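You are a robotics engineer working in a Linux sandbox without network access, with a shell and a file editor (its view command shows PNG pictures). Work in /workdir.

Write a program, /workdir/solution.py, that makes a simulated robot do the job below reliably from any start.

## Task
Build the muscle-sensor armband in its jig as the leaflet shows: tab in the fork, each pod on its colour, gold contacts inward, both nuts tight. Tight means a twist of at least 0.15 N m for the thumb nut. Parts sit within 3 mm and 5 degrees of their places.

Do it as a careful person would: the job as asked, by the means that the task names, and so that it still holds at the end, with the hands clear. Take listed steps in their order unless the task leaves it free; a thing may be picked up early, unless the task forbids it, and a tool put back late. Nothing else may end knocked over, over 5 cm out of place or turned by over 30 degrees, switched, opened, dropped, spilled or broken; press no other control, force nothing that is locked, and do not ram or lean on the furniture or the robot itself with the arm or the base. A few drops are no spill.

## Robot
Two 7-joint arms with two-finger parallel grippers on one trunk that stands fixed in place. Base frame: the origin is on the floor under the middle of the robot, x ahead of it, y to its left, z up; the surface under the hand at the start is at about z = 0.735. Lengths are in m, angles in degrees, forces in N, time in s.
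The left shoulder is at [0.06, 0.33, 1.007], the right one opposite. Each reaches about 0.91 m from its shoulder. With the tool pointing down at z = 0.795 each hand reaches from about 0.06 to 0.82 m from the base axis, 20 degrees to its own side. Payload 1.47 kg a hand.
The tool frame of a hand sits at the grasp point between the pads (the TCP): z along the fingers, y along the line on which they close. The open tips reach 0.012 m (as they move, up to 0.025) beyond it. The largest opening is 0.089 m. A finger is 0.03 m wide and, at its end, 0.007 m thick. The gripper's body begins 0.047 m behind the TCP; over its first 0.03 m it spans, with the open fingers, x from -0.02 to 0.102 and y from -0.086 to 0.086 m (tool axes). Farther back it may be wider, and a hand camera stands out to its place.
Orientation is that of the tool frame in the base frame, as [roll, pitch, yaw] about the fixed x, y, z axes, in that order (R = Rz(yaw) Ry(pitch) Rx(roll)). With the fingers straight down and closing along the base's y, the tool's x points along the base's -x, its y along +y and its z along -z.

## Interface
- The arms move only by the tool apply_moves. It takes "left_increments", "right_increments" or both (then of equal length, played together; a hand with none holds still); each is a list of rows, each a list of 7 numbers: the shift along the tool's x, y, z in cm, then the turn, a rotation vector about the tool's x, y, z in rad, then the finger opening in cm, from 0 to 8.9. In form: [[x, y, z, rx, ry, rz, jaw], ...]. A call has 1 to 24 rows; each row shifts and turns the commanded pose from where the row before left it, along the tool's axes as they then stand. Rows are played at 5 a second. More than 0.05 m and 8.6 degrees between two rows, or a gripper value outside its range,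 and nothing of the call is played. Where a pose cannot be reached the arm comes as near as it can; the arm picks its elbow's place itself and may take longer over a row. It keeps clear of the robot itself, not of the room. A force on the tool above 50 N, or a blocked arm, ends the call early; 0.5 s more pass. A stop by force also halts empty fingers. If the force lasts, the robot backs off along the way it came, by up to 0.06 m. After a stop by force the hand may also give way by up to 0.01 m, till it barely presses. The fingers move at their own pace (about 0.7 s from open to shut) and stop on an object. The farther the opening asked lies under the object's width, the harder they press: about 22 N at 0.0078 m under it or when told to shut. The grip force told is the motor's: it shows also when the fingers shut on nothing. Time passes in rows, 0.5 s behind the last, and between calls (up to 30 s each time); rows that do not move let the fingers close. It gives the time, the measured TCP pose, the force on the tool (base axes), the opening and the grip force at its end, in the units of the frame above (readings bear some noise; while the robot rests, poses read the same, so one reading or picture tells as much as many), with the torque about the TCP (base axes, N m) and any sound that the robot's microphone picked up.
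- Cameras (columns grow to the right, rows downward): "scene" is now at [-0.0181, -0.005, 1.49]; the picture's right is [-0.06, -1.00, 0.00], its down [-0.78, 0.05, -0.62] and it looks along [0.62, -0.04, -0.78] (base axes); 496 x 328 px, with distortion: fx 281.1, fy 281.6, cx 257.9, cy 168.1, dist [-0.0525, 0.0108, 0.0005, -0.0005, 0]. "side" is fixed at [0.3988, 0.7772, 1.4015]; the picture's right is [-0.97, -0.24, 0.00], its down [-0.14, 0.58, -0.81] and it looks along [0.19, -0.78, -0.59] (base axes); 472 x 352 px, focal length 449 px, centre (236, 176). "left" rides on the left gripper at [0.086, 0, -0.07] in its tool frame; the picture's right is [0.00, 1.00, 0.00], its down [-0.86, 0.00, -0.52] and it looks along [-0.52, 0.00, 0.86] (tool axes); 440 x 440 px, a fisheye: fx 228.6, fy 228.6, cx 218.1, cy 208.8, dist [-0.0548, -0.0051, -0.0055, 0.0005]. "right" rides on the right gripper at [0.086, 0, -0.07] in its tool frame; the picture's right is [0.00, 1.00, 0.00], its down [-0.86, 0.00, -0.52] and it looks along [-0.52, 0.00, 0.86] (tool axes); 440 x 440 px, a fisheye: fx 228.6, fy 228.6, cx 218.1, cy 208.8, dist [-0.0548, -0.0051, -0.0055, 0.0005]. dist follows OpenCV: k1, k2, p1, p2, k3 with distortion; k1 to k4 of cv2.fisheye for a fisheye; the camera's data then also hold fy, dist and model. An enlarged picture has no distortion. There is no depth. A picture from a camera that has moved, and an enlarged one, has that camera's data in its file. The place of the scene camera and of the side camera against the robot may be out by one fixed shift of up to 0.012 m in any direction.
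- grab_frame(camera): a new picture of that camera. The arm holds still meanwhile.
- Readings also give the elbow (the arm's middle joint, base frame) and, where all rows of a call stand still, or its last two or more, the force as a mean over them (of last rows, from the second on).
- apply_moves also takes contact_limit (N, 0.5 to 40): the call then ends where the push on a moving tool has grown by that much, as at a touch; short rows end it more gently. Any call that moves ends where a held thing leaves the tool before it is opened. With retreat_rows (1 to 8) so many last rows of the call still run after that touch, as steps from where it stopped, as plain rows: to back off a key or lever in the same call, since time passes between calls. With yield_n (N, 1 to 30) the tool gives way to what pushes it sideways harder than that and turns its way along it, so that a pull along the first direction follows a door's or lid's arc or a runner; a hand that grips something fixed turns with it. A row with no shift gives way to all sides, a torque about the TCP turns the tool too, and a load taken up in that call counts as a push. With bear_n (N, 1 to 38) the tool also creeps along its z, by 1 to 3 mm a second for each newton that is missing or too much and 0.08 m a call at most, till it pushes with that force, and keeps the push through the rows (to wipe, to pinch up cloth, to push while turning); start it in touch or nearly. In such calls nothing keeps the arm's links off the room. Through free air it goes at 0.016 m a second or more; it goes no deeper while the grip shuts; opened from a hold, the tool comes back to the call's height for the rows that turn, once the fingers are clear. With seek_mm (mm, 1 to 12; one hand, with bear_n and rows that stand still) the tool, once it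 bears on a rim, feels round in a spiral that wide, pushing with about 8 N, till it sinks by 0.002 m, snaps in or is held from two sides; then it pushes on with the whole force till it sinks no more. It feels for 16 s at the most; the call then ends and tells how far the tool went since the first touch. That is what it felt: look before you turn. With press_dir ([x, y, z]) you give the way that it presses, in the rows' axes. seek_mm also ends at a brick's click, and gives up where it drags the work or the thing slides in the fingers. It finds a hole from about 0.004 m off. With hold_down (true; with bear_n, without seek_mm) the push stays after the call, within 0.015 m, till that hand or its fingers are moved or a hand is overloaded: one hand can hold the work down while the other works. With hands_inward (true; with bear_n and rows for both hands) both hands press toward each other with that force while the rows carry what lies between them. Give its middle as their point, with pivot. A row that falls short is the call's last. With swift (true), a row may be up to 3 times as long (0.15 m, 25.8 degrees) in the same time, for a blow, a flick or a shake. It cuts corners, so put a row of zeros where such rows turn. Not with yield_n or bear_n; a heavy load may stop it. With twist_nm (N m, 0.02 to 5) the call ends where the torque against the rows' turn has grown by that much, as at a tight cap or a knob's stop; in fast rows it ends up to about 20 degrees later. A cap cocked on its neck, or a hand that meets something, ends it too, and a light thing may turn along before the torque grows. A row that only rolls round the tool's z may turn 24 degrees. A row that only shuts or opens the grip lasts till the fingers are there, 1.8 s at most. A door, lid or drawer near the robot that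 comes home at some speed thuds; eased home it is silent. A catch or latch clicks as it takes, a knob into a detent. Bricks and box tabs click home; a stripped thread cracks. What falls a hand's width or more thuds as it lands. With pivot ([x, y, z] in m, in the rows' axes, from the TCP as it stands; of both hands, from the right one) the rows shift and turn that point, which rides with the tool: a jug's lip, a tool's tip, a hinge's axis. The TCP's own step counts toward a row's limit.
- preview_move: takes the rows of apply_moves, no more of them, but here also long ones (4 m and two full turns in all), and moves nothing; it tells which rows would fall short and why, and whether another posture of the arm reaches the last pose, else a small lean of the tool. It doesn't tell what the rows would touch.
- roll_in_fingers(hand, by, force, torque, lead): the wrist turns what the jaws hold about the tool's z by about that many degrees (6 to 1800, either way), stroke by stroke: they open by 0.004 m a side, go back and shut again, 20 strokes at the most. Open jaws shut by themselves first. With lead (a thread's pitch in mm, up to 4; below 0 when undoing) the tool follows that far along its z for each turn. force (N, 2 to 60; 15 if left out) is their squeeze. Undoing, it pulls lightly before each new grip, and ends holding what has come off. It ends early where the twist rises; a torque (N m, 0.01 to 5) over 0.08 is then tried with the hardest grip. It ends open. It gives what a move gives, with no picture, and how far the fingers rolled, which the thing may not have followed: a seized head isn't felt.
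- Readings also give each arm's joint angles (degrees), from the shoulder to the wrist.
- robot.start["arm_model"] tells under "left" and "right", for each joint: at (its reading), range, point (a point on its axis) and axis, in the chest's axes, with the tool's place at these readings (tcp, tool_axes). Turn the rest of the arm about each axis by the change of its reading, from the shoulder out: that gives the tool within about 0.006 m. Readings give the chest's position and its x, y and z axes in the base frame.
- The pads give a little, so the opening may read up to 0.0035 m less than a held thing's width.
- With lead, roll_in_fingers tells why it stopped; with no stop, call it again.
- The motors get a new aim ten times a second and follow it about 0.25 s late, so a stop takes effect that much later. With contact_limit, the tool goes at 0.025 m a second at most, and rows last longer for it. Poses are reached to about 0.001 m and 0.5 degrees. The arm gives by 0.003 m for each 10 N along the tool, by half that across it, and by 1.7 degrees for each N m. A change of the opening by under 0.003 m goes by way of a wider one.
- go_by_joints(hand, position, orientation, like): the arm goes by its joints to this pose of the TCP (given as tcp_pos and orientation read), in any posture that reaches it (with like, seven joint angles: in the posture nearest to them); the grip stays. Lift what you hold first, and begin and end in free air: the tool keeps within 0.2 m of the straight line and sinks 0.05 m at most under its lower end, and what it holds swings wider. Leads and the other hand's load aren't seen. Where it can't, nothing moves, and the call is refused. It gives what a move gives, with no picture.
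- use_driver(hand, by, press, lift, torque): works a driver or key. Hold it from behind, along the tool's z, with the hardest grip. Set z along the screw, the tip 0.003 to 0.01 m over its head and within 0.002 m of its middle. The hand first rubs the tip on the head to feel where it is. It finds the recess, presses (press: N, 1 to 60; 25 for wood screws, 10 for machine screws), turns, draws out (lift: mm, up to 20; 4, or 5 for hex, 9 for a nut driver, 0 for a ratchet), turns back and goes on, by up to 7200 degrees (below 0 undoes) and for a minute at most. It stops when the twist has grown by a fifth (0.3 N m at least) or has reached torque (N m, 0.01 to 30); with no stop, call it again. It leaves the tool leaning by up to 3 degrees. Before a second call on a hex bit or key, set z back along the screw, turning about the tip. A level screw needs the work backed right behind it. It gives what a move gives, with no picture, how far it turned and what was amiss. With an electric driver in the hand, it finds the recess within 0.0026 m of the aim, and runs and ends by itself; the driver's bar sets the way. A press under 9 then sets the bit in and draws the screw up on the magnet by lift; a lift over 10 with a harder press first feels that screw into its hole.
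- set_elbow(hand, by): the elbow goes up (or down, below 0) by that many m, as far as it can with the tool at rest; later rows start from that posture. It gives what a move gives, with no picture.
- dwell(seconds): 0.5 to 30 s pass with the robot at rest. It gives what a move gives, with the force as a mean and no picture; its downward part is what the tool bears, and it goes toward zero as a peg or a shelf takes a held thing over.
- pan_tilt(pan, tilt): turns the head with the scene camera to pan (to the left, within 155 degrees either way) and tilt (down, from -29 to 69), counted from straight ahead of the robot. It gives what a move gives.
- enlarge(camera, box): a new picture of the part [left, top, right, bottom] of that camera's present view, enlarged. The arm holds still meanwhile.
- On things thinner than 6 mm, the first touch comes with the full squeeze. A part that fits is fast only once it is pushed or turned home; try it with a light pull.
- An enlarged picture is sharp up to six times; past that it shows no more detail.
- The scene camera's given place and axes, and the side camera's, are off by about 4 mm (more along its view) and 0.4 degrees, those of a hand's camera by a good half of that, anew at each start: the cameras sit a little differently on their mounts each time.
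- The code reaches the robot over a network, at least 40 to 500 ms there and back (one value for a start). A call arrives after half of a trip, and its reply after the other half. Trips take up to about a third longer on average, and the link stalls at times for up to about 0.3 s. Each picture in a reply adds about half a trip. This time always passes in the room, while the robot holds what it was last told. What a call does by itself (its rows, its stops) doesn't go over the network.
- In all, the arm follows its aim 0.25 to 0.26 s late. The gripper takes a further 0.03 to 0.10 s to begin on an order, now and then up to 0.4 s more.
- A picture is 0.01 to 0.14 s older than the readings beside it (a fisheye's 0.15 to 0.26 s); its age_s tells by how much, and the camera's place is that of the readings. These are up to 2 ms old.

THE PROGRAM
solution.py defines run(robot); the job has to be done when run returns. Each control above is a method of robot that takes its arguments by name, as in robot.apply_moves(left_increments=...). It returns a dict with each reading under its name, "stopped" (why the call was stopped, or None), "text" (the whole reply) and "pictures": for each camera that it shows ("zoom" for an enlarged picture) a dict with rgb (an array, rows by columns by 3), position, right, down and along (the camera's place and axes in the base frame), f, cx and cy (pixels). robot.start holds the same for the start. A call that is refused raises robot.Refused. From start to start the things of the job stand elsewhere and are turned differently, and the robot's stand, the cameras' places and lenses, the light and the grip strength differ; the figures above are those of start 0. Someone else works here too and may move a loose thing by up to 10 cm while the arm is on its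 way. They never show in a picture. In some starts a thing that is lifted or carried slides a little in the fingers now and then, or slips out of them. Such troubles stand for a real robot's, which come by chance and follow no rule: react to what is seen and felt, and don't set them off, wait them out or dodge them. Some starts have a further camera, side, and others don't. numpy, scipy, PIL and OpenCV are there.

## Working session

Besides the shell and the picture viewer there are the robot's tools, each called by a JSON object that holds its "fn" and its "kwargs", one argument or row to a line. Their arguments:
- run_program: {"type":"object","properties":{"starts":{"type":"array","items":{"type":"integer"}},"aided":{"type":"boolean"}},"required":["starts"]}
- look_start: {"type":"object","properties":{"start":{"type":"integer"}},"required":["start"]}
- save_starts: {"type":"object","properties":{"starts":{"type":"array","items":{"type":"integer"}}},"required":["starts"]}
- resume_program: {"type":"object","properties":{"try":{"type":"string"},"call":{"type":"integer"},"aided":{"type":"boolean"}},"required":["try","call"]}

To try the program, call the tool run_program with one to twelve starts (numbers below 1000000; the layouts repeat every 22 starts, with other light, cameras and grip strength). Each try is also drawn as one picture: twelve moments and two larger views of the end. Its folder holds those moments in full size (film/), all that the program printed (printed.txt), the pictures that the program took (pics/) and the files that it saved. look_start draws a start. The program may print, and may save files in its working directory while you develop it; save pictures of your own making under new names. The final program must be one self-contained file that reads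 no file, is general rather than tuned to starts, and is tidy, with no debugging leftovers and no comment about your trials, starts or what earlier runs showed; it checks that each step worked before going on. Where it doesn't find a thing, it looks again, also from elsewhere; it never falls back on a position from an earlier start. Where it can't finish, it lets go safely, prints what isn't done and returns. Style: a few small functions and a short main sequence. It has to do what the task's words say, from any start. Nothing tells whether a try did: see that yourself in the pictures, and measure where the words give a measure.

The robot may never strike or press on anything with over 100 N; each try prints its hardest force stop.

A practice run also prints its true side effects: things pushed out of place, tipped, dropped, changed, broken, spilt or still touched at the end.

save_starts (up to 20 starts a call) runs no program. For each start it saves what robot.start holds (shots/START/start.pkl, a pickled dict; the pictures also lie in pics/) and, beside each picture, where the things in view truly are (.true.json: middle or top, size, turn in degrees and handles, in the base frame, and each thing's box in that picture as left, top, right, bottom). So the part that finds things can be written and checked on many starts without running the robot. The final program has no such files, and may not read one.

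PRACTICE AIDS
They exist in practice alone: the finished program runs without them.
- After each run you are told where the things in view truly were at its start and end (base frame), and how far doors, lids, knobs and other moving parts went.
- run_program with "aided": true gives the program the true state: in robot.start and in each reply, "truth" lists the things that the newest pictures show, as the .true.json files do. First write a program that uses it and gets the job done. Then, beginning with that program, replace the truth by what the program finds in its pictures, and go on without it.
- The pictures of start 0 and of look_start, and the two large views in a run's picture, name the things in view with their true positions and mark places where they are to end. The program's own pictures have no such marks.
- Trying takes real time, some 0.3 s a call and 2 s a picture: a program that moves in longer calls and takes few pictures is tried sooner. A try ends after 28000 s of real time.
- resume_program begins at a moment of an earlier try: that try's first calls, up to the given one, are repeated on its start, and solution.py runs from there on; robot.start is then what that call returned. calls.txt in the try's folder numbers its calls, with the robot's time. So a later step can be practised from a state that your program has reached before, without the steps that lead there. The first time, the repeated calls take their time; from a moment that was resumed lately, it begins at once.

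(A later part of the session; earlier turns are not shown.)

```bash
cd /workdir; cat src/a_geometry.py src/c_robot.py
```

```text
"""Builds the muscle-sensor armband in its jig.

The parts are found by fitting their shapes to camera pictures. Each is then picked, measured in
the fingers, set in its place and looked at again. Poses are 4 x 4 matrices in the base frame.
"""
import itertools
from collections import namedtuple
from contextlib import suppress

import cv2
import numpy as np
from numpy.lib.stride_tricks import sliding_window_view
from scipy.linalg import block_diag
from scipy.spatial import cKDTree
from scipy.spatial.transform import Rotation

X, Y, Z = np.eye(3)
DOWN = np.diag([-1.0, 1, -1])
TABLE = 0.735
PLATE = 0.008
AIR = 0.087  # What is so high above the table passes over all parts.
# The pods in the leaflet's order, each with the angle of its slot in the ring.
SLOTS = dict(green=144, yellow=108, orange=72, red=36, black=324, white=288, purple=252, blue=216)
PITCH_CIRCLE = 53
# A tint is log(red / green), log(blue / green) and log(brightness). Those of the COLOURS are given
# less the table's, in shade and in sheen.
TABLE_TINT = -0.25, -0.13
COLOURS = dict(
    table=[(0, 0, -0.4), (0.03, 0, 0.15)], green=[(-0.45, -0.45, -0.35), (-0.17, -0.27, 0.15)],
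    yellow=[(0.42, -1.15, 0.1), (0.38, -0.6, 0.55)], orange=[(0.85, -0.82, -0.05), (0.68, -0.38, 0.4)],
    red=[(1.25, -0.03, -0.3), (0.93, 0.05, 0.15)], black=[(0.21, 0.11, -1.1), (0.25, 0.12, -0.45)],
    white=[(0.27, 0.07, 0.35), (0.28, 0.08, 0.85)], purple=[(0.62, 0.78, -0.2), (0.52, 0.58, 0.25)],
    blue=[(-0.3, 0.6, -0.25), (-0.08, 0.48, 0.15)], teal=[(-0.6, 0.14, -0.6), (-0.45, 0.13, 0.15)],
    gold=[(0.35, -0.35, -0.45), (0.42, -0.45, 0.1)], steel=[(0.27, 0.11, 0.05), (0.27, 0.11, 0.45)],
    slate=[(0.22, 0.12, -0.6), (0.26, 0.14, 0.07)])


# ---------------------------------------------------------------- poses

def unit(v):
    return v / (np.linalg.norm(v, axis=-1, keepdims=True) + 1e-12)


def turn(vector):
    return cv2.Rodrigues(np.asarray(vector, float))[0]


def about(axis, degrees):
    return turn(axis * np.radians(degrees))


def rotvec(R):
    return Rotation.from_matrix(R).as_rotvec()


def angle(a, b):
    return np.degrees(np.arccos(np.clip(unit(a) @ unit(b), -1, 1)))


def pose(p=(0, 0, 0), R=np.eye(3)):
    T = np.eye(4)
    T[:3, :3], T[:3, 3] = R, p
    return T


def carry(T, points):
    return points @ T[:3, :3].T + T[:3, 3]


def raised(T, height):
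    return pose(height * Z) @ T


def turned(T, R, pivot):
    return pose(pivot - R @ pivot, R) @ T


inv = np.linalg.inv


# ---------------------------------------------------------------- shapes (given in mm, kept in m)

def rect(width, depth, z, x=0, y=0, radius=0):
    corners = np.array([[1, -1, 0], [1, 1, 0], [-1, 1, 0], [-1, -1, 0]])
    points = corners * [width / 2 - radius, depth / 2 - radius, 0] + [x, y, z]
    if radius:
        a = np.radians(np.arange(16) // 4 * 90 + np.arange(16) % 4 * 30 - 90)
        points = np.repeat(points, 4, 0) + radius * np.c_[np.cos(a), np.sin(a), 0 * a]
    return points


def disc(radius, z, x=0, y=0, sides=20):
    a = (np.arange(sides) + 0.5) * 2 * np.pi / sides
    return np.c_[x + radius * np.cos(a), y + radius * np.sin(a), z + 0 * a]


def hidden(points, eye, solids):
    """Which points one of the convex solids (rows of plane normal and offset) hides from the eye."""
    out = np.zeros(len(points), bool)
    for planes in solids:
        a = points @ planes[:, :3].T - planes[:, 3] + 1e-4
        b = eye @ planes[:, :3].T - planes[:, 3] + 1e-4
        t = a / np.where(a == b, -1e-12, a - b)
        out |= np.where(a > b, t, 0).max(1) < np.where(a > b, 1, t).min(1)
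    return out


def placed(solids, T):
    return [np.c_[s[:, :3] @ T[:3, :3].T, s[:, 3] + s[:, :3] @ T[:3, :3].T @ T[:3, 3]] for s in solids]


class Shape:
    """Points along a thing's edges, coloured spots on its faces, the solids that it fills, and the
    half turns after which it looks nearly the same."""

    def __init__(self, colour, pitch=1.5):
        self.colour, self.pitch = colour, pitch
        self.edges, self.spots, self.solids, self.flips = [], [], [], []

    def edge(self, a, b, normal, other, scale=0):
        """An edge between two faces. Inside the outline a blunt one shows only above some scale (px / m)."""
        n, scale = max(1, round(np.linalg.norm(b - a) / self.pitch)), scale if normal @ other > 0.6 else 0
        for t in (np.arange(n) + 0.5) / n:
            self.edges.append(np.r_[(a + t * (b - a)) / 1000, (b - a) / n / 1000, normal, other, scale])

    def paint(self, quad, colour, normal=Z):
        a, b, c, d = quad
        m, n = (round(np.linalg.norm(side) / self.pitch / 2.5 + 0.2) for side in (b - a, d - a))
        for s, t in itertools.product((np.arange(m) + 0.5) / max(m, 1), (np.arange(n) + 0.5) / max(n, 1)):
            p = (1 - t) * (a + s * (b - a)) + t * (d + s * (c - d))
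            self.spots.append(np.r_[p / 1000, normal, list(COLOURS).index(colour)])

    def mark(self, outline, colour=None, normal=Z):
        for a, b in zip(outline, np.roll(outline, -1, 0)):
            self.edge(a, b, normal, normal)
        if colour:
            self.paint(outline, colour)

    def loft(self, levels, colour=None, edges=True, solid=True, scale=np.inf):
        """A body through outlines at rising heights; clockwise outlines make a hole."""
        V = np.array(levels, float)
        W = np.roll(V, -1, 1)
        N = unit(np.cross(W[:-1] - V[:-1] + W[1:] - V[1:], V[1:] - V[:-1]))
        M = np.concatenate([0 * N[:1] - Z, N, 0 * N[:1] + Z])
        for i, k in np.ndindex(V.shape[:2]) if edges else ():
            self.edge(V[i, k], W[i, k], M[i, k], M[i + 1, k], scale)
            if i < len(N):
                self.edge(V[i, k], V[i + 1, k], N[i, k - 1], N[i, k], scale)
        for i, k in np.ndindex(N.shape[:2]) if colour else ():
            self.paint([V[i, k], W[i, k], W[i + 1, k], V[i + 1, k]], colour, N[i, k])
        if solid:
            normals = np.r_[N.reshape(-1, 3), [-Z, Z]]
            anchors = np.r_[V[:-1].reshape(-1, 3), V[[0, -1], 0]] / 1000
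            self.solids.append(np.c_[normals, (normals * anchors).sum(1)])

    def finish(self):
        self.edges, self.spots = np.array(self.edges), np.array(self.spots)
        self.cloud = np.r_[self.edges[:, :3], self.spots[:, :3]]
        self.middle = np.array([0, 0, self.cloud[:, 2].max() / 2])
        self.radius = np.linalg.norm(self.cloud - self.middle, axis=1).max()
        return self

    def seen(self, eye, scale):
        """The edge points and the spots that show from the eye; edges inside the outline count less."""
        E, S = self.edges, self.spots
        a, b = (((eye - E[:, :3]) * E[:, k:k + 3]).sum(1) > 0 for k in (6, 9))
        E = E[(a != b) | (a & b & (E[:, 12] < scale))]
        E[hidden(E[:, :3], self.middle + 9 * (self.middle - eye), self.solids), 3:6] *= 0.45
        S = S[(unit(eye - S[:, :3]) * S[:, 3:6]).sum(1) > 0.2]
        return [rows[~hidden(rows[:, :3], eye, self.solids)] for rows in (E, S)]


def pod_shape(colour):
    """A sensor pod on its foot tenon, which has the shorter chamfer; the gold contacts face -y."""
    s, r = Shape(colour), 2.05
    rounding = [(r * np.sin(a) + 0.01, r - r * np.cos(a)) for a in np.radians([0, 30, 60, 90])]
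    levels = [(c, 9.3 + h) for c, h in rounding] + [(c, 45.3 - h) for c, h in rounding[::-1]]
    s.loft([rect(26 - 2 * (r - c), 15 - 2 * (r - c), z, radius=c) for c, z in levels], colour, solid=False)
    s.loft([rect(24.8, 13.8, z) for z in (9.9, 44.7)], edges=False)
    s.loft([rect(10.6, 3.8, 0), rect(14, 8, 3), rect(14, 8, 9.3)], scale=2500)
    s.loft([rect(14, 8, 45.3), rect(14, 8, 49.2), rect(10.2, 4.6, 54)], scale=2500)
    for end in (-1, 1):
        s.paint(rect(22, 11, 27.3 + 18 * end), colour, end * Z)
        s.loft([rect(14.2, 8.2, z + 20.5 * end) for z in (24.8, 29.8)], colour, edges=False, solid=False)
    for z in (17.3, 27.2, 37.1):
        s.loft([rect(17.5, 2.5, z + h, y=-7.75) for h in (-2.8, 2.8)], 'gold')
    s.flips = [turned(np.eye(4), about(axis, 180), 0.0273 * Z) for axis in (Y, Z, X)]
    return s.finish()


def band_shape(colour):
    """The ten-sided band that both rings are made of."""
    s = Shape(colour, 2)
    outer, inner = ([disc(r / np.cos(np.pi / 10), z, sides=10) for z in (0, 10)] for r in (62, 44))
    s.loft(outer, solid=False)
    s.loft([level[::-1] for level in inner], colour, solid=False)
    for k in range(10):
        s.loft([[o[k - 1], o[k], i[k], i[k - 1]] for o, i in zip(outer, inner)], edges=False)
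        s.paint(rect(16, 6, 10, x=56) @ about(Z, 36 * k + 18).T, colour)
    for a in SLOTS.values():
        s.mark(rect(8.5, 14.6, 10, x=PITCH_CIRCLE) @ about(Z, a).T)
    return s


def pod_ring_shape():
    """The pod ring with its studs along x and its tab toward -y."""
    s = band_shape('slate')
    for (colour, a), x in itertools.product(SLOTS.items(), (46.15, 59.35)):
        s.mark(rect(4.1, 24, 10.2, x=x) @ about(Z, a).T, colour)
    s.loft([rect(16, 17, z, y=-72.5) for z in (0, 10)])
    for x in (-PITCH_CIRCLE, PITCH_CIRCLE):
        s.loft([disc(5, z, x, sides=12) for z in (10, 46.5)])
        s.loft([disc(r, z, x, sides=10) for r, z in ((2.45, 46.5), (2.45, 64.5), (1.45, 65.5))])
    return s.finish()


def top_ring_shape():
    s = band_shape('teal')
    for x in (-PITCH_CIRCLE, PITCH_CIRCLE):
        s.mark(disc(3.1, 10, x, sides=12))
    return s.finish()


def nut_shape():
    s = Shape('white', 1)
    s.loft([disc(6.8, 0), disc(6.8, 4.8)])
    s.loft([disc(10.9, 4.8), disc(10.9, 13.1), disc(10.15, 14)], 'white')
    s.mark(disc(10.15, 14))
    s.mark(disc(2.85, 14))
    s.mark(disc(2.85, 0), normal=-Z)
    for a in range(0, 360, 60):
        s.paint(rect(4, 4, 14, x=7) @ about(Z, a).T, 'white')
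        s.paint(rect(3.5, 3.5, 0, x=4.8) @ about(Z, a).T, 'white', -Z)
    s.flips = [turned(np.eye(4), about(Y, 180), 0.007 * Z)]
    return s.finish()


def jig_shape():
    """The jig's plate with its pins, its fork toward -y and its label, and the two racks beside it."""
    s = Shape('steel', 3)
    s.loft([rect(169, 179.2, z, y=-10) for z in (0, 8)])
    s.paint(rect(160, 160, 8, y=-4), 'steel')
    s.mark(rect(76, 10, 8.2, y=-91.2), 'white')
    for a in range(0, 360, 72):
        x, y, _ = about(Z, a) @ X * 39.6
        s.loft([disc(4, 8, x, y, 12), disc(4, 15.1, x, y, 12), disc(1.85, 18, x, y, 12)])
    for side in (-1, 1):
        s.loft([rect(7.75 - c, 11.7 - c, z, 12.35 * side, -73.5) for c, z in ((0, 8), (0, 14.9), (2.4, 18.3))])
        s.loft([rect(219, 44.2, z, 225 * side, 85) for z in (0, 8)])
        s.loft([rect(179.5, 22, z, 225 * side, 85) for z in (8, 18.3)])
        s.paint(rect(176, 20, 18.3, 225 * side, 85), 'white')
    return s.finish()


def leaflet_shape():
    """The leaflet's board, leaning back toward +y from its foot."""
    s = Shape('white', 4)
    s.loft([rect(418, 4, 0, y=2), rect(418, 4, 265, y=145)], 'white')
    return s.finish()


# ---------------------------------------------------------------- the robot

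class Trouble(Exception):
    """A step did not work out."""


class Link:
    """Calls the robot's controls and keeps its newest readings."""

    def __init__(self, robot):
        self.robot, self.now = robot, dict(robot.start)

    def __call__(self, control, **arguments):
        try:
            reply = getattr(self.robot, control)(**arguments)
        except self.robot.Refused as refusal:
            raise Trouble(f'{control} was refused: {refusal}')
        self.now.update(reply)
        return reply


class Camera:
    def __init__(self, link, name):
        self.link, self.name, self.mount, self.cast = link, name, np.eye(4), TABLE_TINT
        self.lens = link.robot.start['pictures'][name]

    def look(self, told, points, hands=(), tiles=(1, 1)):
        """An enlarged view of the points, from the pose that the camera is told to have."""
        lens, tiles = self.lens, np.array(tiles)
        K = np.array([[lens['f'], 0, lens['cx']], [0, lens['fy'], lens['cy']], [0, 0, 1]])
        model, size = cv2.fisheye if lens['model'] == 'fisheye' else cv2, np.array(lens['rgb'].shape[1::-1])
        ahead = np.maximum(carry(inv(told @ self.mount), points), [-9, -9, 0.02])
        ahead = np.clip(ahead / ahead[:, 2:], -1, 1)
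        uv = model.projectPoints(ahead[:, None], np.zeros(3), np.zeros(3), K, lens['dist'])[0][:, 0]
        low, high = np.clip([uv.min(0), uv.max(0)], 0.05 * size, 0.95 * size)
        pitch = (high - low) / (tiles + 0.15)
        half = size * np.clip((1.15 * pitch / size).max(), 1 / 6, 0.9) / 2
        middles = [np.clip(low + (np.add(k, 0.575)) * pitch, half, size - 1 - half) for k in np.ndindex(*tiles)]
        boxes = [np.r_[m - half, m + half].round().astype(int).tolist() for m in middles]
        pictures = [self.link('enlarge', camera=self.name, box=box)['pictures']['zoom'] for box in boxes]
        return stitch(self, pictures, hands)


def hand_boxes(gap):
    """The gripper as boxes in the tool frame, each with its x, y and z range: fingers first, camera last."""
    g, boxes = gap * 500, []
    for a, b, *z in ((0, 7, 13, 25), (0, 14, -15, 13), (-4, 18, -25, -15), (-4, 33, -35, -25), (-4, 55, -47, -35)):
        boxes += [(-15.5, 15.5, g + a, g + b, *z), (-15.5, 15.5, -g - b, -g - a, *z)]
    boxes += [(-22, 32, -65, 65, -78, -47), (-60, 60, -65, 65, -300, -78), (32, 102, -25, 25, -110, -52)]
    return np.reshape(boxes, (-1, 3, 2)) / 1000


def clearance(boxes, T, cloud):
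    """How far boxes at the pose T stay from a cloud of points, up to 2 cm; below 0 they overlap."""
    points = carry(inv(T), cloud)
    points = points[((points > boxes[..., 0].min(0) - 0.02) & (points < boxes[..., 1].max(0) + 0.02)).all(1)]
    return (np.abs(points[:, None] - boxes.mean(2)) - np.diff(boxes)[..., 0] / 2).max(2).min(initial=0.02)


def lowest(boxes, T):
    return T[2, 3] + (boxes * T[2, :3, None]).min(2).sum(1).min()


def distance(A, B):
    """How far apart two poses are, in mm and in degrees."""
    return 1000 * np.linalg.norm(A[:3, 3] - B[:3, 3]), np.degrees(np.linalg.norm(rotvec(A[:3, :3] @ B[:3, :3].T)))


class Arm:
    def __init__(self, link, name):
        self.link, self.name, self.side = link, name, 1 if name == 'left' else -1
        model, chest = link.now['arm_model'][name], pose(link.now['chest position'], np.array(link.now['chest axes']).T)
        self.at, self.limits = np.radians(model['at']), np.radians(model['range'])
        self.points, self.axes = carry(chest, np.array(model['point'])), unit(np.array(model['axis']) @ chest[:3, :3].T)
        self.tool, self.shoulder = chest @ pose(model['tcp'], np.array(model['tool_axes']).T), self.points[0]
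        self.camera, self.aim, self.jaw, self.load = Camera(link, name), self.pose, 0.089, None
        self.eye = inv(self.pose) @ picture_pose(self.camera.lens)
        self.home = pose([0.27, 0.06 + 0.39 * self.side, 1.02], about(X, 180))

    def read(self, reading):
        return self.link.now[f'{self.name}_{reading}']

    @property
    def pose(self):
        return pose(self.read('tcp_pos'), Rotation.from_euler('xyz', self.read('orientation'), degrees=True).as_matrix())

    def look(self, points):
        """An enlarged view of the points, taken once the arm has settled."""
        self.link('dwell', seconds=1)
        return self.camera.look(self.pose @ self.eye, points, self.solids())

    def solids(self):
        """The fingers and the gripper's body, which may hide things from a camera."""
        normals = np.r_[-np.eye(3), np.eye(3)]
        boxes = hand_boxes(self.read('finger_gap'))[:-2]
        return placed([np.c_[normals, np.r_[-box[:, 0], box[:, 1]]] for box in boxes], self.pose)

    def forward(self, q):
        """The tool's pose at these joint angles, and how each joint moves it."""
        T, points, axes = np.eye(4), [], []
        for axis, point, change in zip(self.axes, self.points, q - self.at):
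            points.append(carry(T, point))
            axes.append(T[:3, :3] @ axis)
            T = T @ turned(np.eye(4), turn(axis * change), point)
        T = T @ self.tool
        return T, np.c_[np.cross(axes, T[:3, 3] - np.array(points)), 0.3 * np.array(axes)].T

    def spare(self, T):
        """How much farther the arm could stretch at this pose of the tool."""
        wrist = carry(inv(T), self.shoulder) + 0.247 * Z
        return 0.646 - np.hypot(np.hypot(*wrist[:2]) - 0.076, wrist[2])

    def within_reach(self, T):
        while self.spare(T) < 0 and np.linalg.norm((T[:3, 3] - self.shoulder)[:2]) > 0.3:
            T = pose(unit(self.shoulder - T[:3, 3]) * [0.002, 0.002, 0]) @ T
        return T

    def posture(self, T):
        """Joint angles for a pose, with the elbow up and no joint near its end, or None."""
        out = T[:3, 3] - 0.2 * T[:3, 2] - self.shoulder
        q, free = np.r_[-self.side * np.arctan2(out[1], out[0]), np.radians([25, 0, 95, 0, 60, 0])], [0, 1, 3, 4, 5, 6]
        R = self.forward(q)[0][:3, :3].T @ T[:3, :3]
        q[6] = -self.side * np.arctan2(R[1, 0] - R[0, 1], R[0, 0] + R[1, 1])
        for _ in range(40):
            now, J = self.forward(q)
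            J, miss = J[:, free], np.r_[(T - now)[:3, 3], 0.3 * rotvec(T[:3, :3] @ now[:3, :3].T)]
            if np.linalg.norm(miss) < 5e-4:
                q = (q + np.pi) % (2 * np.pi) - np.pi
                return q if np.all(np.abs(q - self.limits.mean(1)) < np.diff(self.limits)[:, 0] / 2 - 0.1) else None
            step = J.T @ np.linalg.solve(J @ J.T + (1e-6 + 0.02 * miss @ miss) * np.eye(6), miss)
            q[free] += step * min(1, 0.5 / np.abs(step).max())
        return None

    def move(self, *path, step=0.045, **options):
        """Moves the tool straight from pose to pose. Tells whether it got there."""
        rows, way = [], unit((path[-1] - (self.aim, *path)[-2])[:3, 3])
        for T in path:
            change = inv(self.aim) @ T
            shift, spin, self.aim = change[:3, 3], rotvec(change[:3, :3]), T
            n = int(max(np.linalg.norm(shift) / step, np.linalg.norm(spin) / 0.14)) + 1
            rows += [np.r_[turn(-spin * k / n) @ shift * 100 / n, spin / n, self.jaw * 100].tolist() for k in range(n)]
        stopped = any(self.link('apply_moves', **{f'{self.name}_increments': rows[k:k + 24]}, **options)['stopped']
                      for k in range(0, len(rows), 24))
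        if stopped and 'contact_limit' in options:
            self.aim = pose(way * (way @ (self.pose - self.aim)[:3, 3])) @ self.aim
        astray = max(distance(self.pose, self.aim)) > 3.5
        if astray:
            self.aim = self.pose
        return not (stopped or astray)

    def correct(self):
        """Has the next move make up for most of what the tool is off its aim."""
        self.aim = pose(0.7 * (self.pose - self.aim)[:3, 3]) @ self.aim

    def set_jaw(self, opening):
        self.jaw = float(np.clip(opening, 0, 0.089))
        self.move(self.aim)

    def holds_something(self):
        return self.read('finger_gap') > self.jaw + 0.003 and self.read('grasp_force') > 5

    def jump(self, T):
        """Goes to a pose by the joints, which keeps the elbow upright, or else along that way in rows."""
        q, euler = self.posture(T), Rotation.from_matrix(T[:3, :3]).as_euler('xyz', degrees=True)
        if q is not None:
            with suppress(Trouble):
                stopped = self.link('go_by_joints', hand=self.name, position=T[:3, 3].tolist(),
                                    orientation=euler.tolist(), like=np.degrees(q).tolist())['stopped']
                self.aim = self.pose if stopped else T
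                return not stopped
        _, passed = self.route(self.aim, T, 0) or ([], [])
        return self.move(*passed[1:-1], T, step=0.02)

    def route(self, A, B, splits=2):
        """The stops of a way by the joints, enough that it neither sags nor swings wide, and the poses passed."""
        q0, q1 = self.posture(A), self.posture(B)
        if q0 is None or q1 is None:
            return None
        count = int(max(distance(A, B)[0] / 25, np.abs(q1 - q0).max() / 0.12)) + 3
        passed = [self.forward(q)[0] for q in np.linspace(q0, q1, count)]
        line, track = np.linspace(A[:3, 3], B[:3, 3], count), np.array(passed)[:, :3, 3]
        if splits and (track[:, 2].min() < line[:, 2].min() - 0.015 or np.linalg.norm(track - line, axis=1).max() > 0.15):
            middle = self.within_reach(pose(line[count // 2], passed[count // 2][:3, :3]))
            first, second = self.route(A, middle, splits - 1), self.route(middle, B, splits - 1)
            if first and second:
                return first[0] + second[0], first[1] + second[1]
        return [B], passed

    def travel(self, T, cloud, load=()):
        """Goes through the air to a pose. It sets out and arrives as much higher and farther back as
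        keeps hand and load clear of the cloud."""
        start, boxes = self.aim, np.array([*hand_boxes(max(self.jaw, self.read('finger_gap'))), *load])
        room = min(0.012, clearance(boxes, start, cloud), clearance(boxes, T, cloud)) - 0.003
        low, best = min(lowest(boxes, start), lowest(boxes, T)) - 0.005, (-np.inf, start, [T])
        detours = [pose([-back, 0, up]) for back, up in ((0, 0), (0, 0.02), (0.03, 0.02), (0.07, 0.04), (0.13, 0.06))]
        for i, k in sorted(np.ndindex(5, 5), key=sum):
            A, B = self.within_reach(detours[i] @ start), self.within_reach(detours[k] @ T)
            stops, passed = self.route(A, B) or ([], [])
            margin = min((min(clearance(boxes, P, cloud) - room, lowest(boxes, P) - low) for P in passed), default=-np.inf)
            best = max(best, (margin, A, stops), key=lambda way: way[0])
            if margin > 0:
                break
        for go, P in ((self.move, best[1]), *((self.jump, P) for P in best[2]), (self.move, T)):
            if max(distance(self.aim, P)) > 0.3 and not go(P) and max(distance(self.pose, P)) > 12:
                raise Trouble(f'the {self.name} arm was stopped on its way')
```

```bash
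cd /workdir; cat src/d_cell.py
```

```text
# ---------------------------------------------------------------- the parts and where they are

UPRIGHT = [np.eye(3)]
POD_RESTS = UPRIGHT + [about(X, 90) @ about(Z, a) for a in (0, 90, 180, 270)]
NUT_RESTS = [about(Y, a) for a in (0, 90, 180)]
Grip = namedtuple('Grip', 'pose width cost')
Goal = namedtuple('Goal', 'pose cost lean seat')


def grips_round(point, across, width, holds, extra=0):
    """Grips that close across a point, from all sides. A hold is how far the point lies from the
    finger tips and aside (mm), and its cost."""
    for flip, tilt, (depth, aside, cost) in itertools.product((0, 180), range(-180, 180, 15), holds):
        for offset in {aside, -aside}:
            R = across @ about(Z, flip) @ DOWN @ about(Y, tilt)
            yield Grip(pose((point + R @ [offset, 0, depth - 25]) / 1000, R), width, cost + extra)


def pod_grips():
    """Near a pod's top; at need near its foot, or from end to end."""
    holds = (11, 0, 0), (4, 0, 1.2), (3, 11, 10), (11, 4, 1.3), (0, 7, 4), (-3, 0, 12)
    for height, extra in ((36, 0), (18, 70)):
        yield from grips_round([0, -0.8, height], np.eye(3), 0.0168, holds, extra)
        yield from grips_round([0, -0.8, height], about(Z, 90), 0.026, holds[:-1], extra)
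    yield from grips_round([0, 0, 27], about(X, 90), 0.054, holds[:3], 80)


def nut_grips():
    holds = (5.5, 0, 0), (2, 0, 6), (2.5, 8, 3), (-1, 7, 12), (1, 12, 30)
    for yaw in range(0, 180, 30):
        yield from grips_round([0, 0, 9.5], about(Z, yaw), 0.0218, holds)


def band_grips():
    """Across a ring's band at one of its slots."""
    for yaw, flip, tilt in itertools.product(SLOTS.values(), (90, 270), range(-30, 31, 15)):
        R = about(Z, yaw + flip) @ DOWN @ about(Y, tilt)
        T = pose(about(Z, yaw) @ X * PITCH_CIRCLE / 1000 - R @ [-0.008 * np.sign(R[2, 0].round(3)), 0, 0.025], R)
        yield Grip(raised(T, 0.0025 - lowest(hand_boxes(0.0185), T)), 0.0185, abs(tilt) / 5)


class Thing:
    """A shape with its pose as far as known, and the grade of the picture that gave it."""

    def __init__(self, name, shape, grips=(), seats=(), entry=0, lean=1, yaws=(0,), rests=UPRIGHT, screwed=False):
        self.name, self.shape, self.grips, self.seats, self.screwed = name, shape, list(grips), seats, screwed
        self.entry, self.lean, self.yaws, self.rests, self.small = entry, lean, yaws, rests, shape.radius < 0.04
        self.pose, self.grade, self.done, self.pushes, self.misses = None, 0, False, 0, 0
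        self.last_at, self.not_at, self.last_overview = [], [], None

    @property
    def middle(self):
        return carry(self.pose, self.shape.middle)

    @property
    def cloud(self):
        return carry(self.pose, self.shape.cloud)

    def surroundings(self, margin):
        return (self.cloud[::9, None] + margin * np.r_[np.eye(3), -np.eye(3)]).reshape(-1, 3)

    def sits_at(self, T, above=0):
        """Whether the thing is in this pose, or no more than so much above it."""
        off, axes = self.middle - carry(T, self.shape.middle), [2] if self.screwed else [0, 2]
        return np.linalg.norm(off - np.clip(off[2], 0, above) * Z) < 0.0025 and \
            all(angle(self.pose[:3, k], T[:3, k]) < 0.15 / self.shape.radius for k in axes)

    def lose(self):
        if self.grade > SURE:
            self.last_at = [self.middle]
        self.pose, self.grade, self.done = None, 0, False


def armband():
    """The parts in the leaflet's order. Their seats are given from the pod ring's place."""
    def seat(a, z, yaw):
        return pose(about(Z, a) @ X * PITCH_CIRCLE / 1000 + z * Z, about(Z, yaw))
    studs = [seat(a, 0.0565, yaw) for a in (0, 180) for yaw in range(0, 360, 30)]
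    return [
        Thing('pod ring', pod_ring_shape(), band_grips(), [np.eye(4)], 0.014, yaws=range(0, 360, 6)),
        *(Thing(f'{colour} pod', pod_shape(colour), pod_grips(), [seat(a, 0.0007, a - 90)], 0.013, 9,
                range(0, 360, 15), POD_RESTS) for colour, a in SLOTS.items()),
        Thing('top ring', top_ring_shape(), band_grips(), [pose(0.0465 * Z, about(Z, a)) for a in (0, 180)], 0.023,
              yaws=range(0, 180, 6)),
        *(Thing(f'{which} nut', nut_shape(), nut_grips(), studs, 0.013, 3, range(0, 360, 15), NUT_RESTS, True)
          for which in ('first', 'second'))]


class Cell:
    """The robot, and what it knows of the things on the table."""

    def __init__(self, robot):
        self.link = Link(robot)
        self.arms, self.head = [Arm(self.link, name) for name in ('left', 'right')], Camera(self.link, 'scene')
        self.jig, self.leaflet, self.parts = Thing('jig', jig_shape()), Thing('leaflet', leaflet_shape()), armband()
        self.ring, self.floor, self.head_pose, self.overview = self.parts[0], TABLE, None, None
        self.wall = self.clutter = np.zeros((0, 3))

    def known(self, but=None):
        return [t for t in (self.jig, self.leaflet, *self.parts) if t.pose is not None and t is not but]

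    def cloud(self, but=None):
        return np.concatenate([self.wall, *(t.cloud for t in self.known(but))])

    def blockers(self, but=None):
        return [s for t in self.known(but) for s in placed(t.shape.solids, t.pose)]

    def park(self, arm):
        if max(distance(arm.pose, arm.home)) > 15:
            arm.travel(arm.home, self.cloud())

    def go(self, arm, T):
        """Takes an empty hand to a pose, the other one out of its way."""
        self.park(self.arms[arm is self.arms[0]])
        arm.travel(T, self.cloud())

    def look_over_table(self):
        for arm in self.arms:
            self.park(arm)
        corners = np.array([[0.33, 0.6, TABLE], [0.33, -0.5, TABLE], [1, 0.1, TABLE + 0.05]])
        self.overview = self.head.look(self.head_pose, corners, [s for arm in self.arms for s in arm.solids()], (3, 2))
        return self.overview

    def poses_to_look_from(self, arm, point, range_):
        """Poses of a hand, all round a point, from which its camera looks at that point."""
        cloud, out = np.r_[self.cloud(), self.clutter], unit(np.cross(point - arm.shoulder, Z))
        for lean, yaw in itertools.product((0, 15, 30, 45), range(0, 360, 30)):
            R = about(out, lean) @ about(Z, yaw) @ DOWN
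            T = pose(point - R @ carry(arm.eye, range_ * Z), R)
            if arm.spare(T) > 0.01 and lowest(hand_boxes(0.089), T) > self.floor + 0.095 \
                    and clearance(hand_boxes(0.089), T, cloud) > 0.019 and arm.posture(T) is not None:
                yield T

    def tour(self, arm, point, count):
        """Takes a hand to so many poses, as unlike as can be, from which it looks at a point."""
        poses, used = list(self.poses_to_look_from(arm, point, 0.26)), []
        for _ in range(min(count, len(poses))):
            used.append(max(poses, key=lambda T: min((distance(T, U)[1] for U in used), default=0)
                            - angle(T[:3, 2], -Z) / 3))
            self.go(arm, used[-1])
            yield

    def nearest_arm(self, point):
        return min(self.arms, key=lambda arm: np.linalg.norm(arm.shoulder - point))

    def two_views(self, arm, points):
        """Views of the points from a little to the left and to the right of where a hand is, and so
        far back that the fingers do not hide them."""
        here, views = arm.aim, []
        back = np.clip(0.024 - (carry(inv(here), points) @ [1, 0, 0.75]).min(), 0, 0.03)
        for side in (-0.04, 0.04):
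            T = here @ pose([-back, side, 0])
            T = arm.within_reach(raised(T, max(0, (here - T)[2, 3])))
            ways = (T, arm.within_reach(here @ pose(side * Y)))
            arm.move(next((T for T in ways if clearance(hand_boxes(arm.jaw), T, self.cloud()) > 0.005), here), step=0.02)
            views.append(arm.look(points))
        return views

    def seats(self, part):
        """The poses in which a part belongs in the armband."""
        base = self.ring.pose if self.ring.done else raised(self.jig.pose, PLATE)
        taken = [p for p in self.parts if p.done and p is not part and p.screwed]
        return [base @ seat for seat in part.seats if not any(p.sits_at(base @ seat) for p in taken)]

    def rest_poses(self, part, place):
        """How a part may rest at a place: on the table, on the jig's plate or on what is built there."""
        x, y, _ = carry(inv(self.jig.pose), place)
        heights = [PLATE * (max(abs(x), abs(y + 0.01)) < 0.087)]
        if self.ring.done and np.hypot(x, y) < 0.06 + part.shape.radius and part.shape.colour in ('teal', 'white'):
            heights.append(0.062)
        return [T for h in heights for T in resting(part.shape, place, self.floor + h, part.rests, part.yaws)]

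    def may_be_at(self, part, place):
        taken = [t.middle for t in self.known(part) if t.grade > SURE and t.small and part.small]
        return np.linalg.norm((place - self.nearest_arm(place).shoulder)[:2]) < 0.92 and \
            all(np.linalg.norm(place - p) > 0.014 for p in taken + part.not_at)

    def buried(self, part, match):
        """Whether a match puts a small part into the table or a fixture."""
        middle = carry(match.pose, part.shape.middle)
        solids = [s for t in (self.jig, self.leaflet) for s in placed(t.shape.solids, t.pose)]
        return part.small and (middle[2] < self.floor or hidden(middle[None], middle + Z, solids)[0])

    def trust(self, part, match):
        """A match's grade, less if it lies on clutter. It is nil if the part cannot be there, or if the
        match was to be seen already while the part was elsewhere."""
        middle, eye = carry(match.pose, part.shape.middle), self.overview.pose[:3, 3]
        view, place = part.last_overview or (None, middle)
        if self.buried(part, match) or not self.may_be_at(part, middle) or np.linalg.norm(middle - place) > 0.025 \
                and best_match([view], part.shape, [match.pose], ON_FLOOR).grade > 0.8 * match.grade:
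            return 0
        behind = eye + (middle - eye) * (TABLE - eye[2]) / (middle - eye)[2]
        return match.grade - 0.25 * any(np.linalg.norm((self.clutter - behind)[:, :2], axis=1) < 0.012)

    def search(self, view, part):
        """Looks all over a view for a part and keeps the best place for it."""
        eye, blockers = view.pose[:3, 3], self.blockers(part)
        places = (p for p in likely_places(view, part.shape)
                  if self.may_be_at(part, p) and not hidden(p[None] + PLATE * Z, eye, [*blockers, *view.hands])[0])
        for place in itertools.chain(part.last_at, places):
            guesses = self.rest_poses(part, place)
            if view.holds(view.project(carry(guesses[0], part.shape.middle))):
                match = locate([view], part.shape, guesses, 0.03, ON_FLOOR, blockers, 3)
                grade = self.trust(part, match) if match.grade > part.grade else 0
                if grade > max(part.grade, POOR):
                    part.pose, part.grade = match.pose, grade
            if part.grade > SURE:
                break

    def survey(self):
        """Sees whether the loose parts are still where they were, and seeks those that are not."""
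        view = self.look_over_table()
        loose = sorted((p for p in self.parts if not p.done), key=lambda p: (p.small, p.shape.colour == 'white'))
        for part in (p for p in loose if p.pose is not None):
            match = locate([view], part.shape, [part.pose], 0.003, ON_FLOOR, self.blockers(part), also=[part.pose])
            if match.grade > FAIR and part.grade > SURE:
                part.last_overview = view, part.middle
            elif match.grade < 0.35 and view.outline(part.shape, part.pose, self.blockers(part))[2] > 0.5:
                part.lose()
        for part in (p for p in loose if p.pose is None):
            self.search(view, part)
            if part.grade > SURE:
                part.last_overview = view, part.middle

    def inspect(self, arm, part):
        """Finds the exact pose of a part that a hand is above. Tells whether it is there."""
        sure, expected = part.grade > SURE, part.middle
        for _ in range(2):
            place, views = part.middle, self.two_views(arm, part.surroundings(0.014))
            seats = [T for T in self.seats(part) if np.linalg.norm(carry(T, part.shape.middle) - place) < 0.03]
            match = recognise(views, part.shape, [part.pose, *seats[:2]], [part.pose, *self.rest_poses(part, place)],
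                              self.blockers(part))
            found = carry(match.pose, part.shape.middle)
            if match.grade < 0.4 or np.linalg.norm(found - place) < 0.012:
                break
            part.pose = match.pose
        likely = not part.small or sure and np.linalg.norm(found - expected) < 0.005
        if match.grade < (0.42 if likely else 0.55) or self.buried(part, match):
            part.not_at.append(place)
            part.lose()
            return False
        part.pose, part.grade, part.last_at, part.not_at = match.pose, 1, [], []
        if part.screwed and angle(match.pose[:3, 2], Z) > 10:
            part.pose = match.pose @ pose(R=about(Z, np.degrees(np.arctan2(match.pose[2, 1], match.pose[2, 0]))))
        return True

    def confirm(self, part):
        """Takes a closer look at where a part seems to be."""
        if part.pose is None:
            return False
        arm = self.nearest_arm(part.middle)
        for _ in self.tour(arm, part.middle, 1):
            return self.inspect(arm, part)
        part.not_at.append(part.middle)
        part.lose()
        return False

    def views_all_over(self, first):
        """Views by the hands' cameras of these places and of the jig, then of the table round it. The
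        head's view comes after each lot."""
        around = [self.jig.middle + [x, y, 0] for x in (0.08, -0.2) for y in (0.25, -0.25)]
        for points in ([*first, self.jig.middle], around):
            for point in points:
                arm, point = self.nearest_arm(point), np.r_[point[:2], self.floor + 0.02]
                for _ in self.tour(arm, point, 2):
                    yield arm.look(point + disc(0.14, 0))
            yield self.overview

    def seek(self, part):
        """Makes sure of a part that the head's camera does not show well. Tells whether it was found."""
        views = self.views_all_over(part.last_at)
        while not self.confirm(part):
            view = next(views, None)
            if view is None:
                part.not_at = []
                return False
            self.search(view, part)
        return True

    def find_parts(self, wanted):
        """Makes sure of the loose parts. One that was sought in vain is sought again when it is wanted."""
        self.survey()
        for part in self.parts:
            if part.done:
                part.last_overview = None
            elif part.grade < CERTAIN and (part is wanted or not part.misses):
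                part.misses += not self.seek(part)

    def find_jig(self):
        """The jig's pose as the head's camera shows it, and that pose brought to the table's height."""
        view, shape, play = self.look_over_table(), self.jig.shape, slack(20, [0.4, 0.4, 5])
        for place in itertools.islice(likely_places(view, shape), 4):
            guesses = [pose([*place[:2], TABLE], about(Z, a)) for a in range(-110, -69, 2)]
            seen = locate([view], shape, guesses, 0.06, play, tries=2).pose
            guesses = [level(view, seen, TABLE + height) for height in np.arange(-0.025, 0.036, 0.005)]
            seen, _, grade = locate([view], shape, guesses, 0.015, play, tries=len(guesses), also=[seen])
            if grade > FAIR:
                return seen, level(view, seen, TABLE)
        raise Trouble('the jig is not to be seen')

    def find_obstacles(self):
        """Finds the leaflet, the wall at the table's right edge, and other bulky things on the table."""
        behind = self.jig.pose @ pose(0.16 * Y)
        view = self.head.look(self.head_pose, carry(behind, 1.3 * self.leaflet.shape.cloud - 0.05 * Y))
        guesses = [behind @ pose(R=about(Z, a)) for a in range(-10, 11, 2)]
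        found = locate([view], self.leaflet.shape, guesses, 0.08, slack([20, 20, 0.1], [0.2, 0.2, 5]), tries=2).pose
        self.leaflet.pose, view = found @ pose(-0.004 * Y), self.overview
        grid, table = table_map(view, 'table')
        edge = grid[np.argmax((table[:, 25:125] > 0.5).mean(1) > 0.3), 0, 1]
        self.wall = np.mgrid[0.2:1:0.02, edge:edge + 0.01, TABLE:TABLE + 0.4:0.02].reshape(3, -1).T
        covered = hidden(grid.reshape(-1, 3), view.pose[:3, 3], [*self.blockers(), *view.hands]).reshape(table.shape)
        other = np.uint8((table < 0.5) & view.holds(view.project(grid)) & ~covered)
        bulky = grid[::3, ::3][cv2.morphologyEx(other, cv2.MORPH_OPEN, np.ones((12, 12)))[::3, ::3] > 0]
        self.clutter = np.concatenate([bulky + height * Z for height in (0.02, 0.05, 0.08, 0.11, 0.14)])

    def calibrate(self, arm, count, play):
        """Fits the jig's pose and the mount of a hand's camera to views from several sides."""
        jig, views, blockers = self.jig, [], self.blockers(self.jig)
        for _ in self.tour(arm, jig.middle, count):
            views += self.two_views(arm, carry(jig.pose, rect(210, 210, 8, y=-10) / 1000))
        if not views:
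            raise Trouble(f'the {arm.name} camera cannot get to the jig')
        jig.pose = align(views, jig.shape, jig.pose, play, blockers)
        if np.mean([judge(view, jig.shape, jig.pose, blockers)[1] for view in views]) < POOR:
            raise Trouble(f'the {arm.name} camera does not show the jig as it should')

    def set_up(self, pan, tilt):
        """Turns the head, finds the jig and the obstacles, and brings the three cameras into line on the jig."""
        for arm in self.arms:
            arm.jump(arm.home)
            arm.camera.mount = self.head.mount = np.eye(4)
        self.link('pan_tilt', pan=pan, tilt=tilt)
        self.head_pose = picture_pose(self.link('grab_frame', camera='scene')['pictures']['scene'])
        seen, self.jig.pose = self.find_jig()
        self.head.mount = inv(self.head_pose) @ self.jig.pose @ inv(seen) @ self.head_pose
        self.find_obstacles()
        near, leaflet = self.nearest_arm(self.jig.middle), inv(self.jig.pose) @ self.leaflet.pose
        self.calibrate(near, 3, slack([20, 20, 0.2], [0.005, 0.005, 2]))
        self.leaflet.pose, self.floor = self.jig.pose @ leaflet, self.jig.pose[2, 3]
        self.head.mount = inv(self.head_pose) @ self.jig.pose @ inv(seen) @ self.head_pose
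        self.calibrate(self.arms[near is self.arms[0]], 2, slack(0, 0))
```

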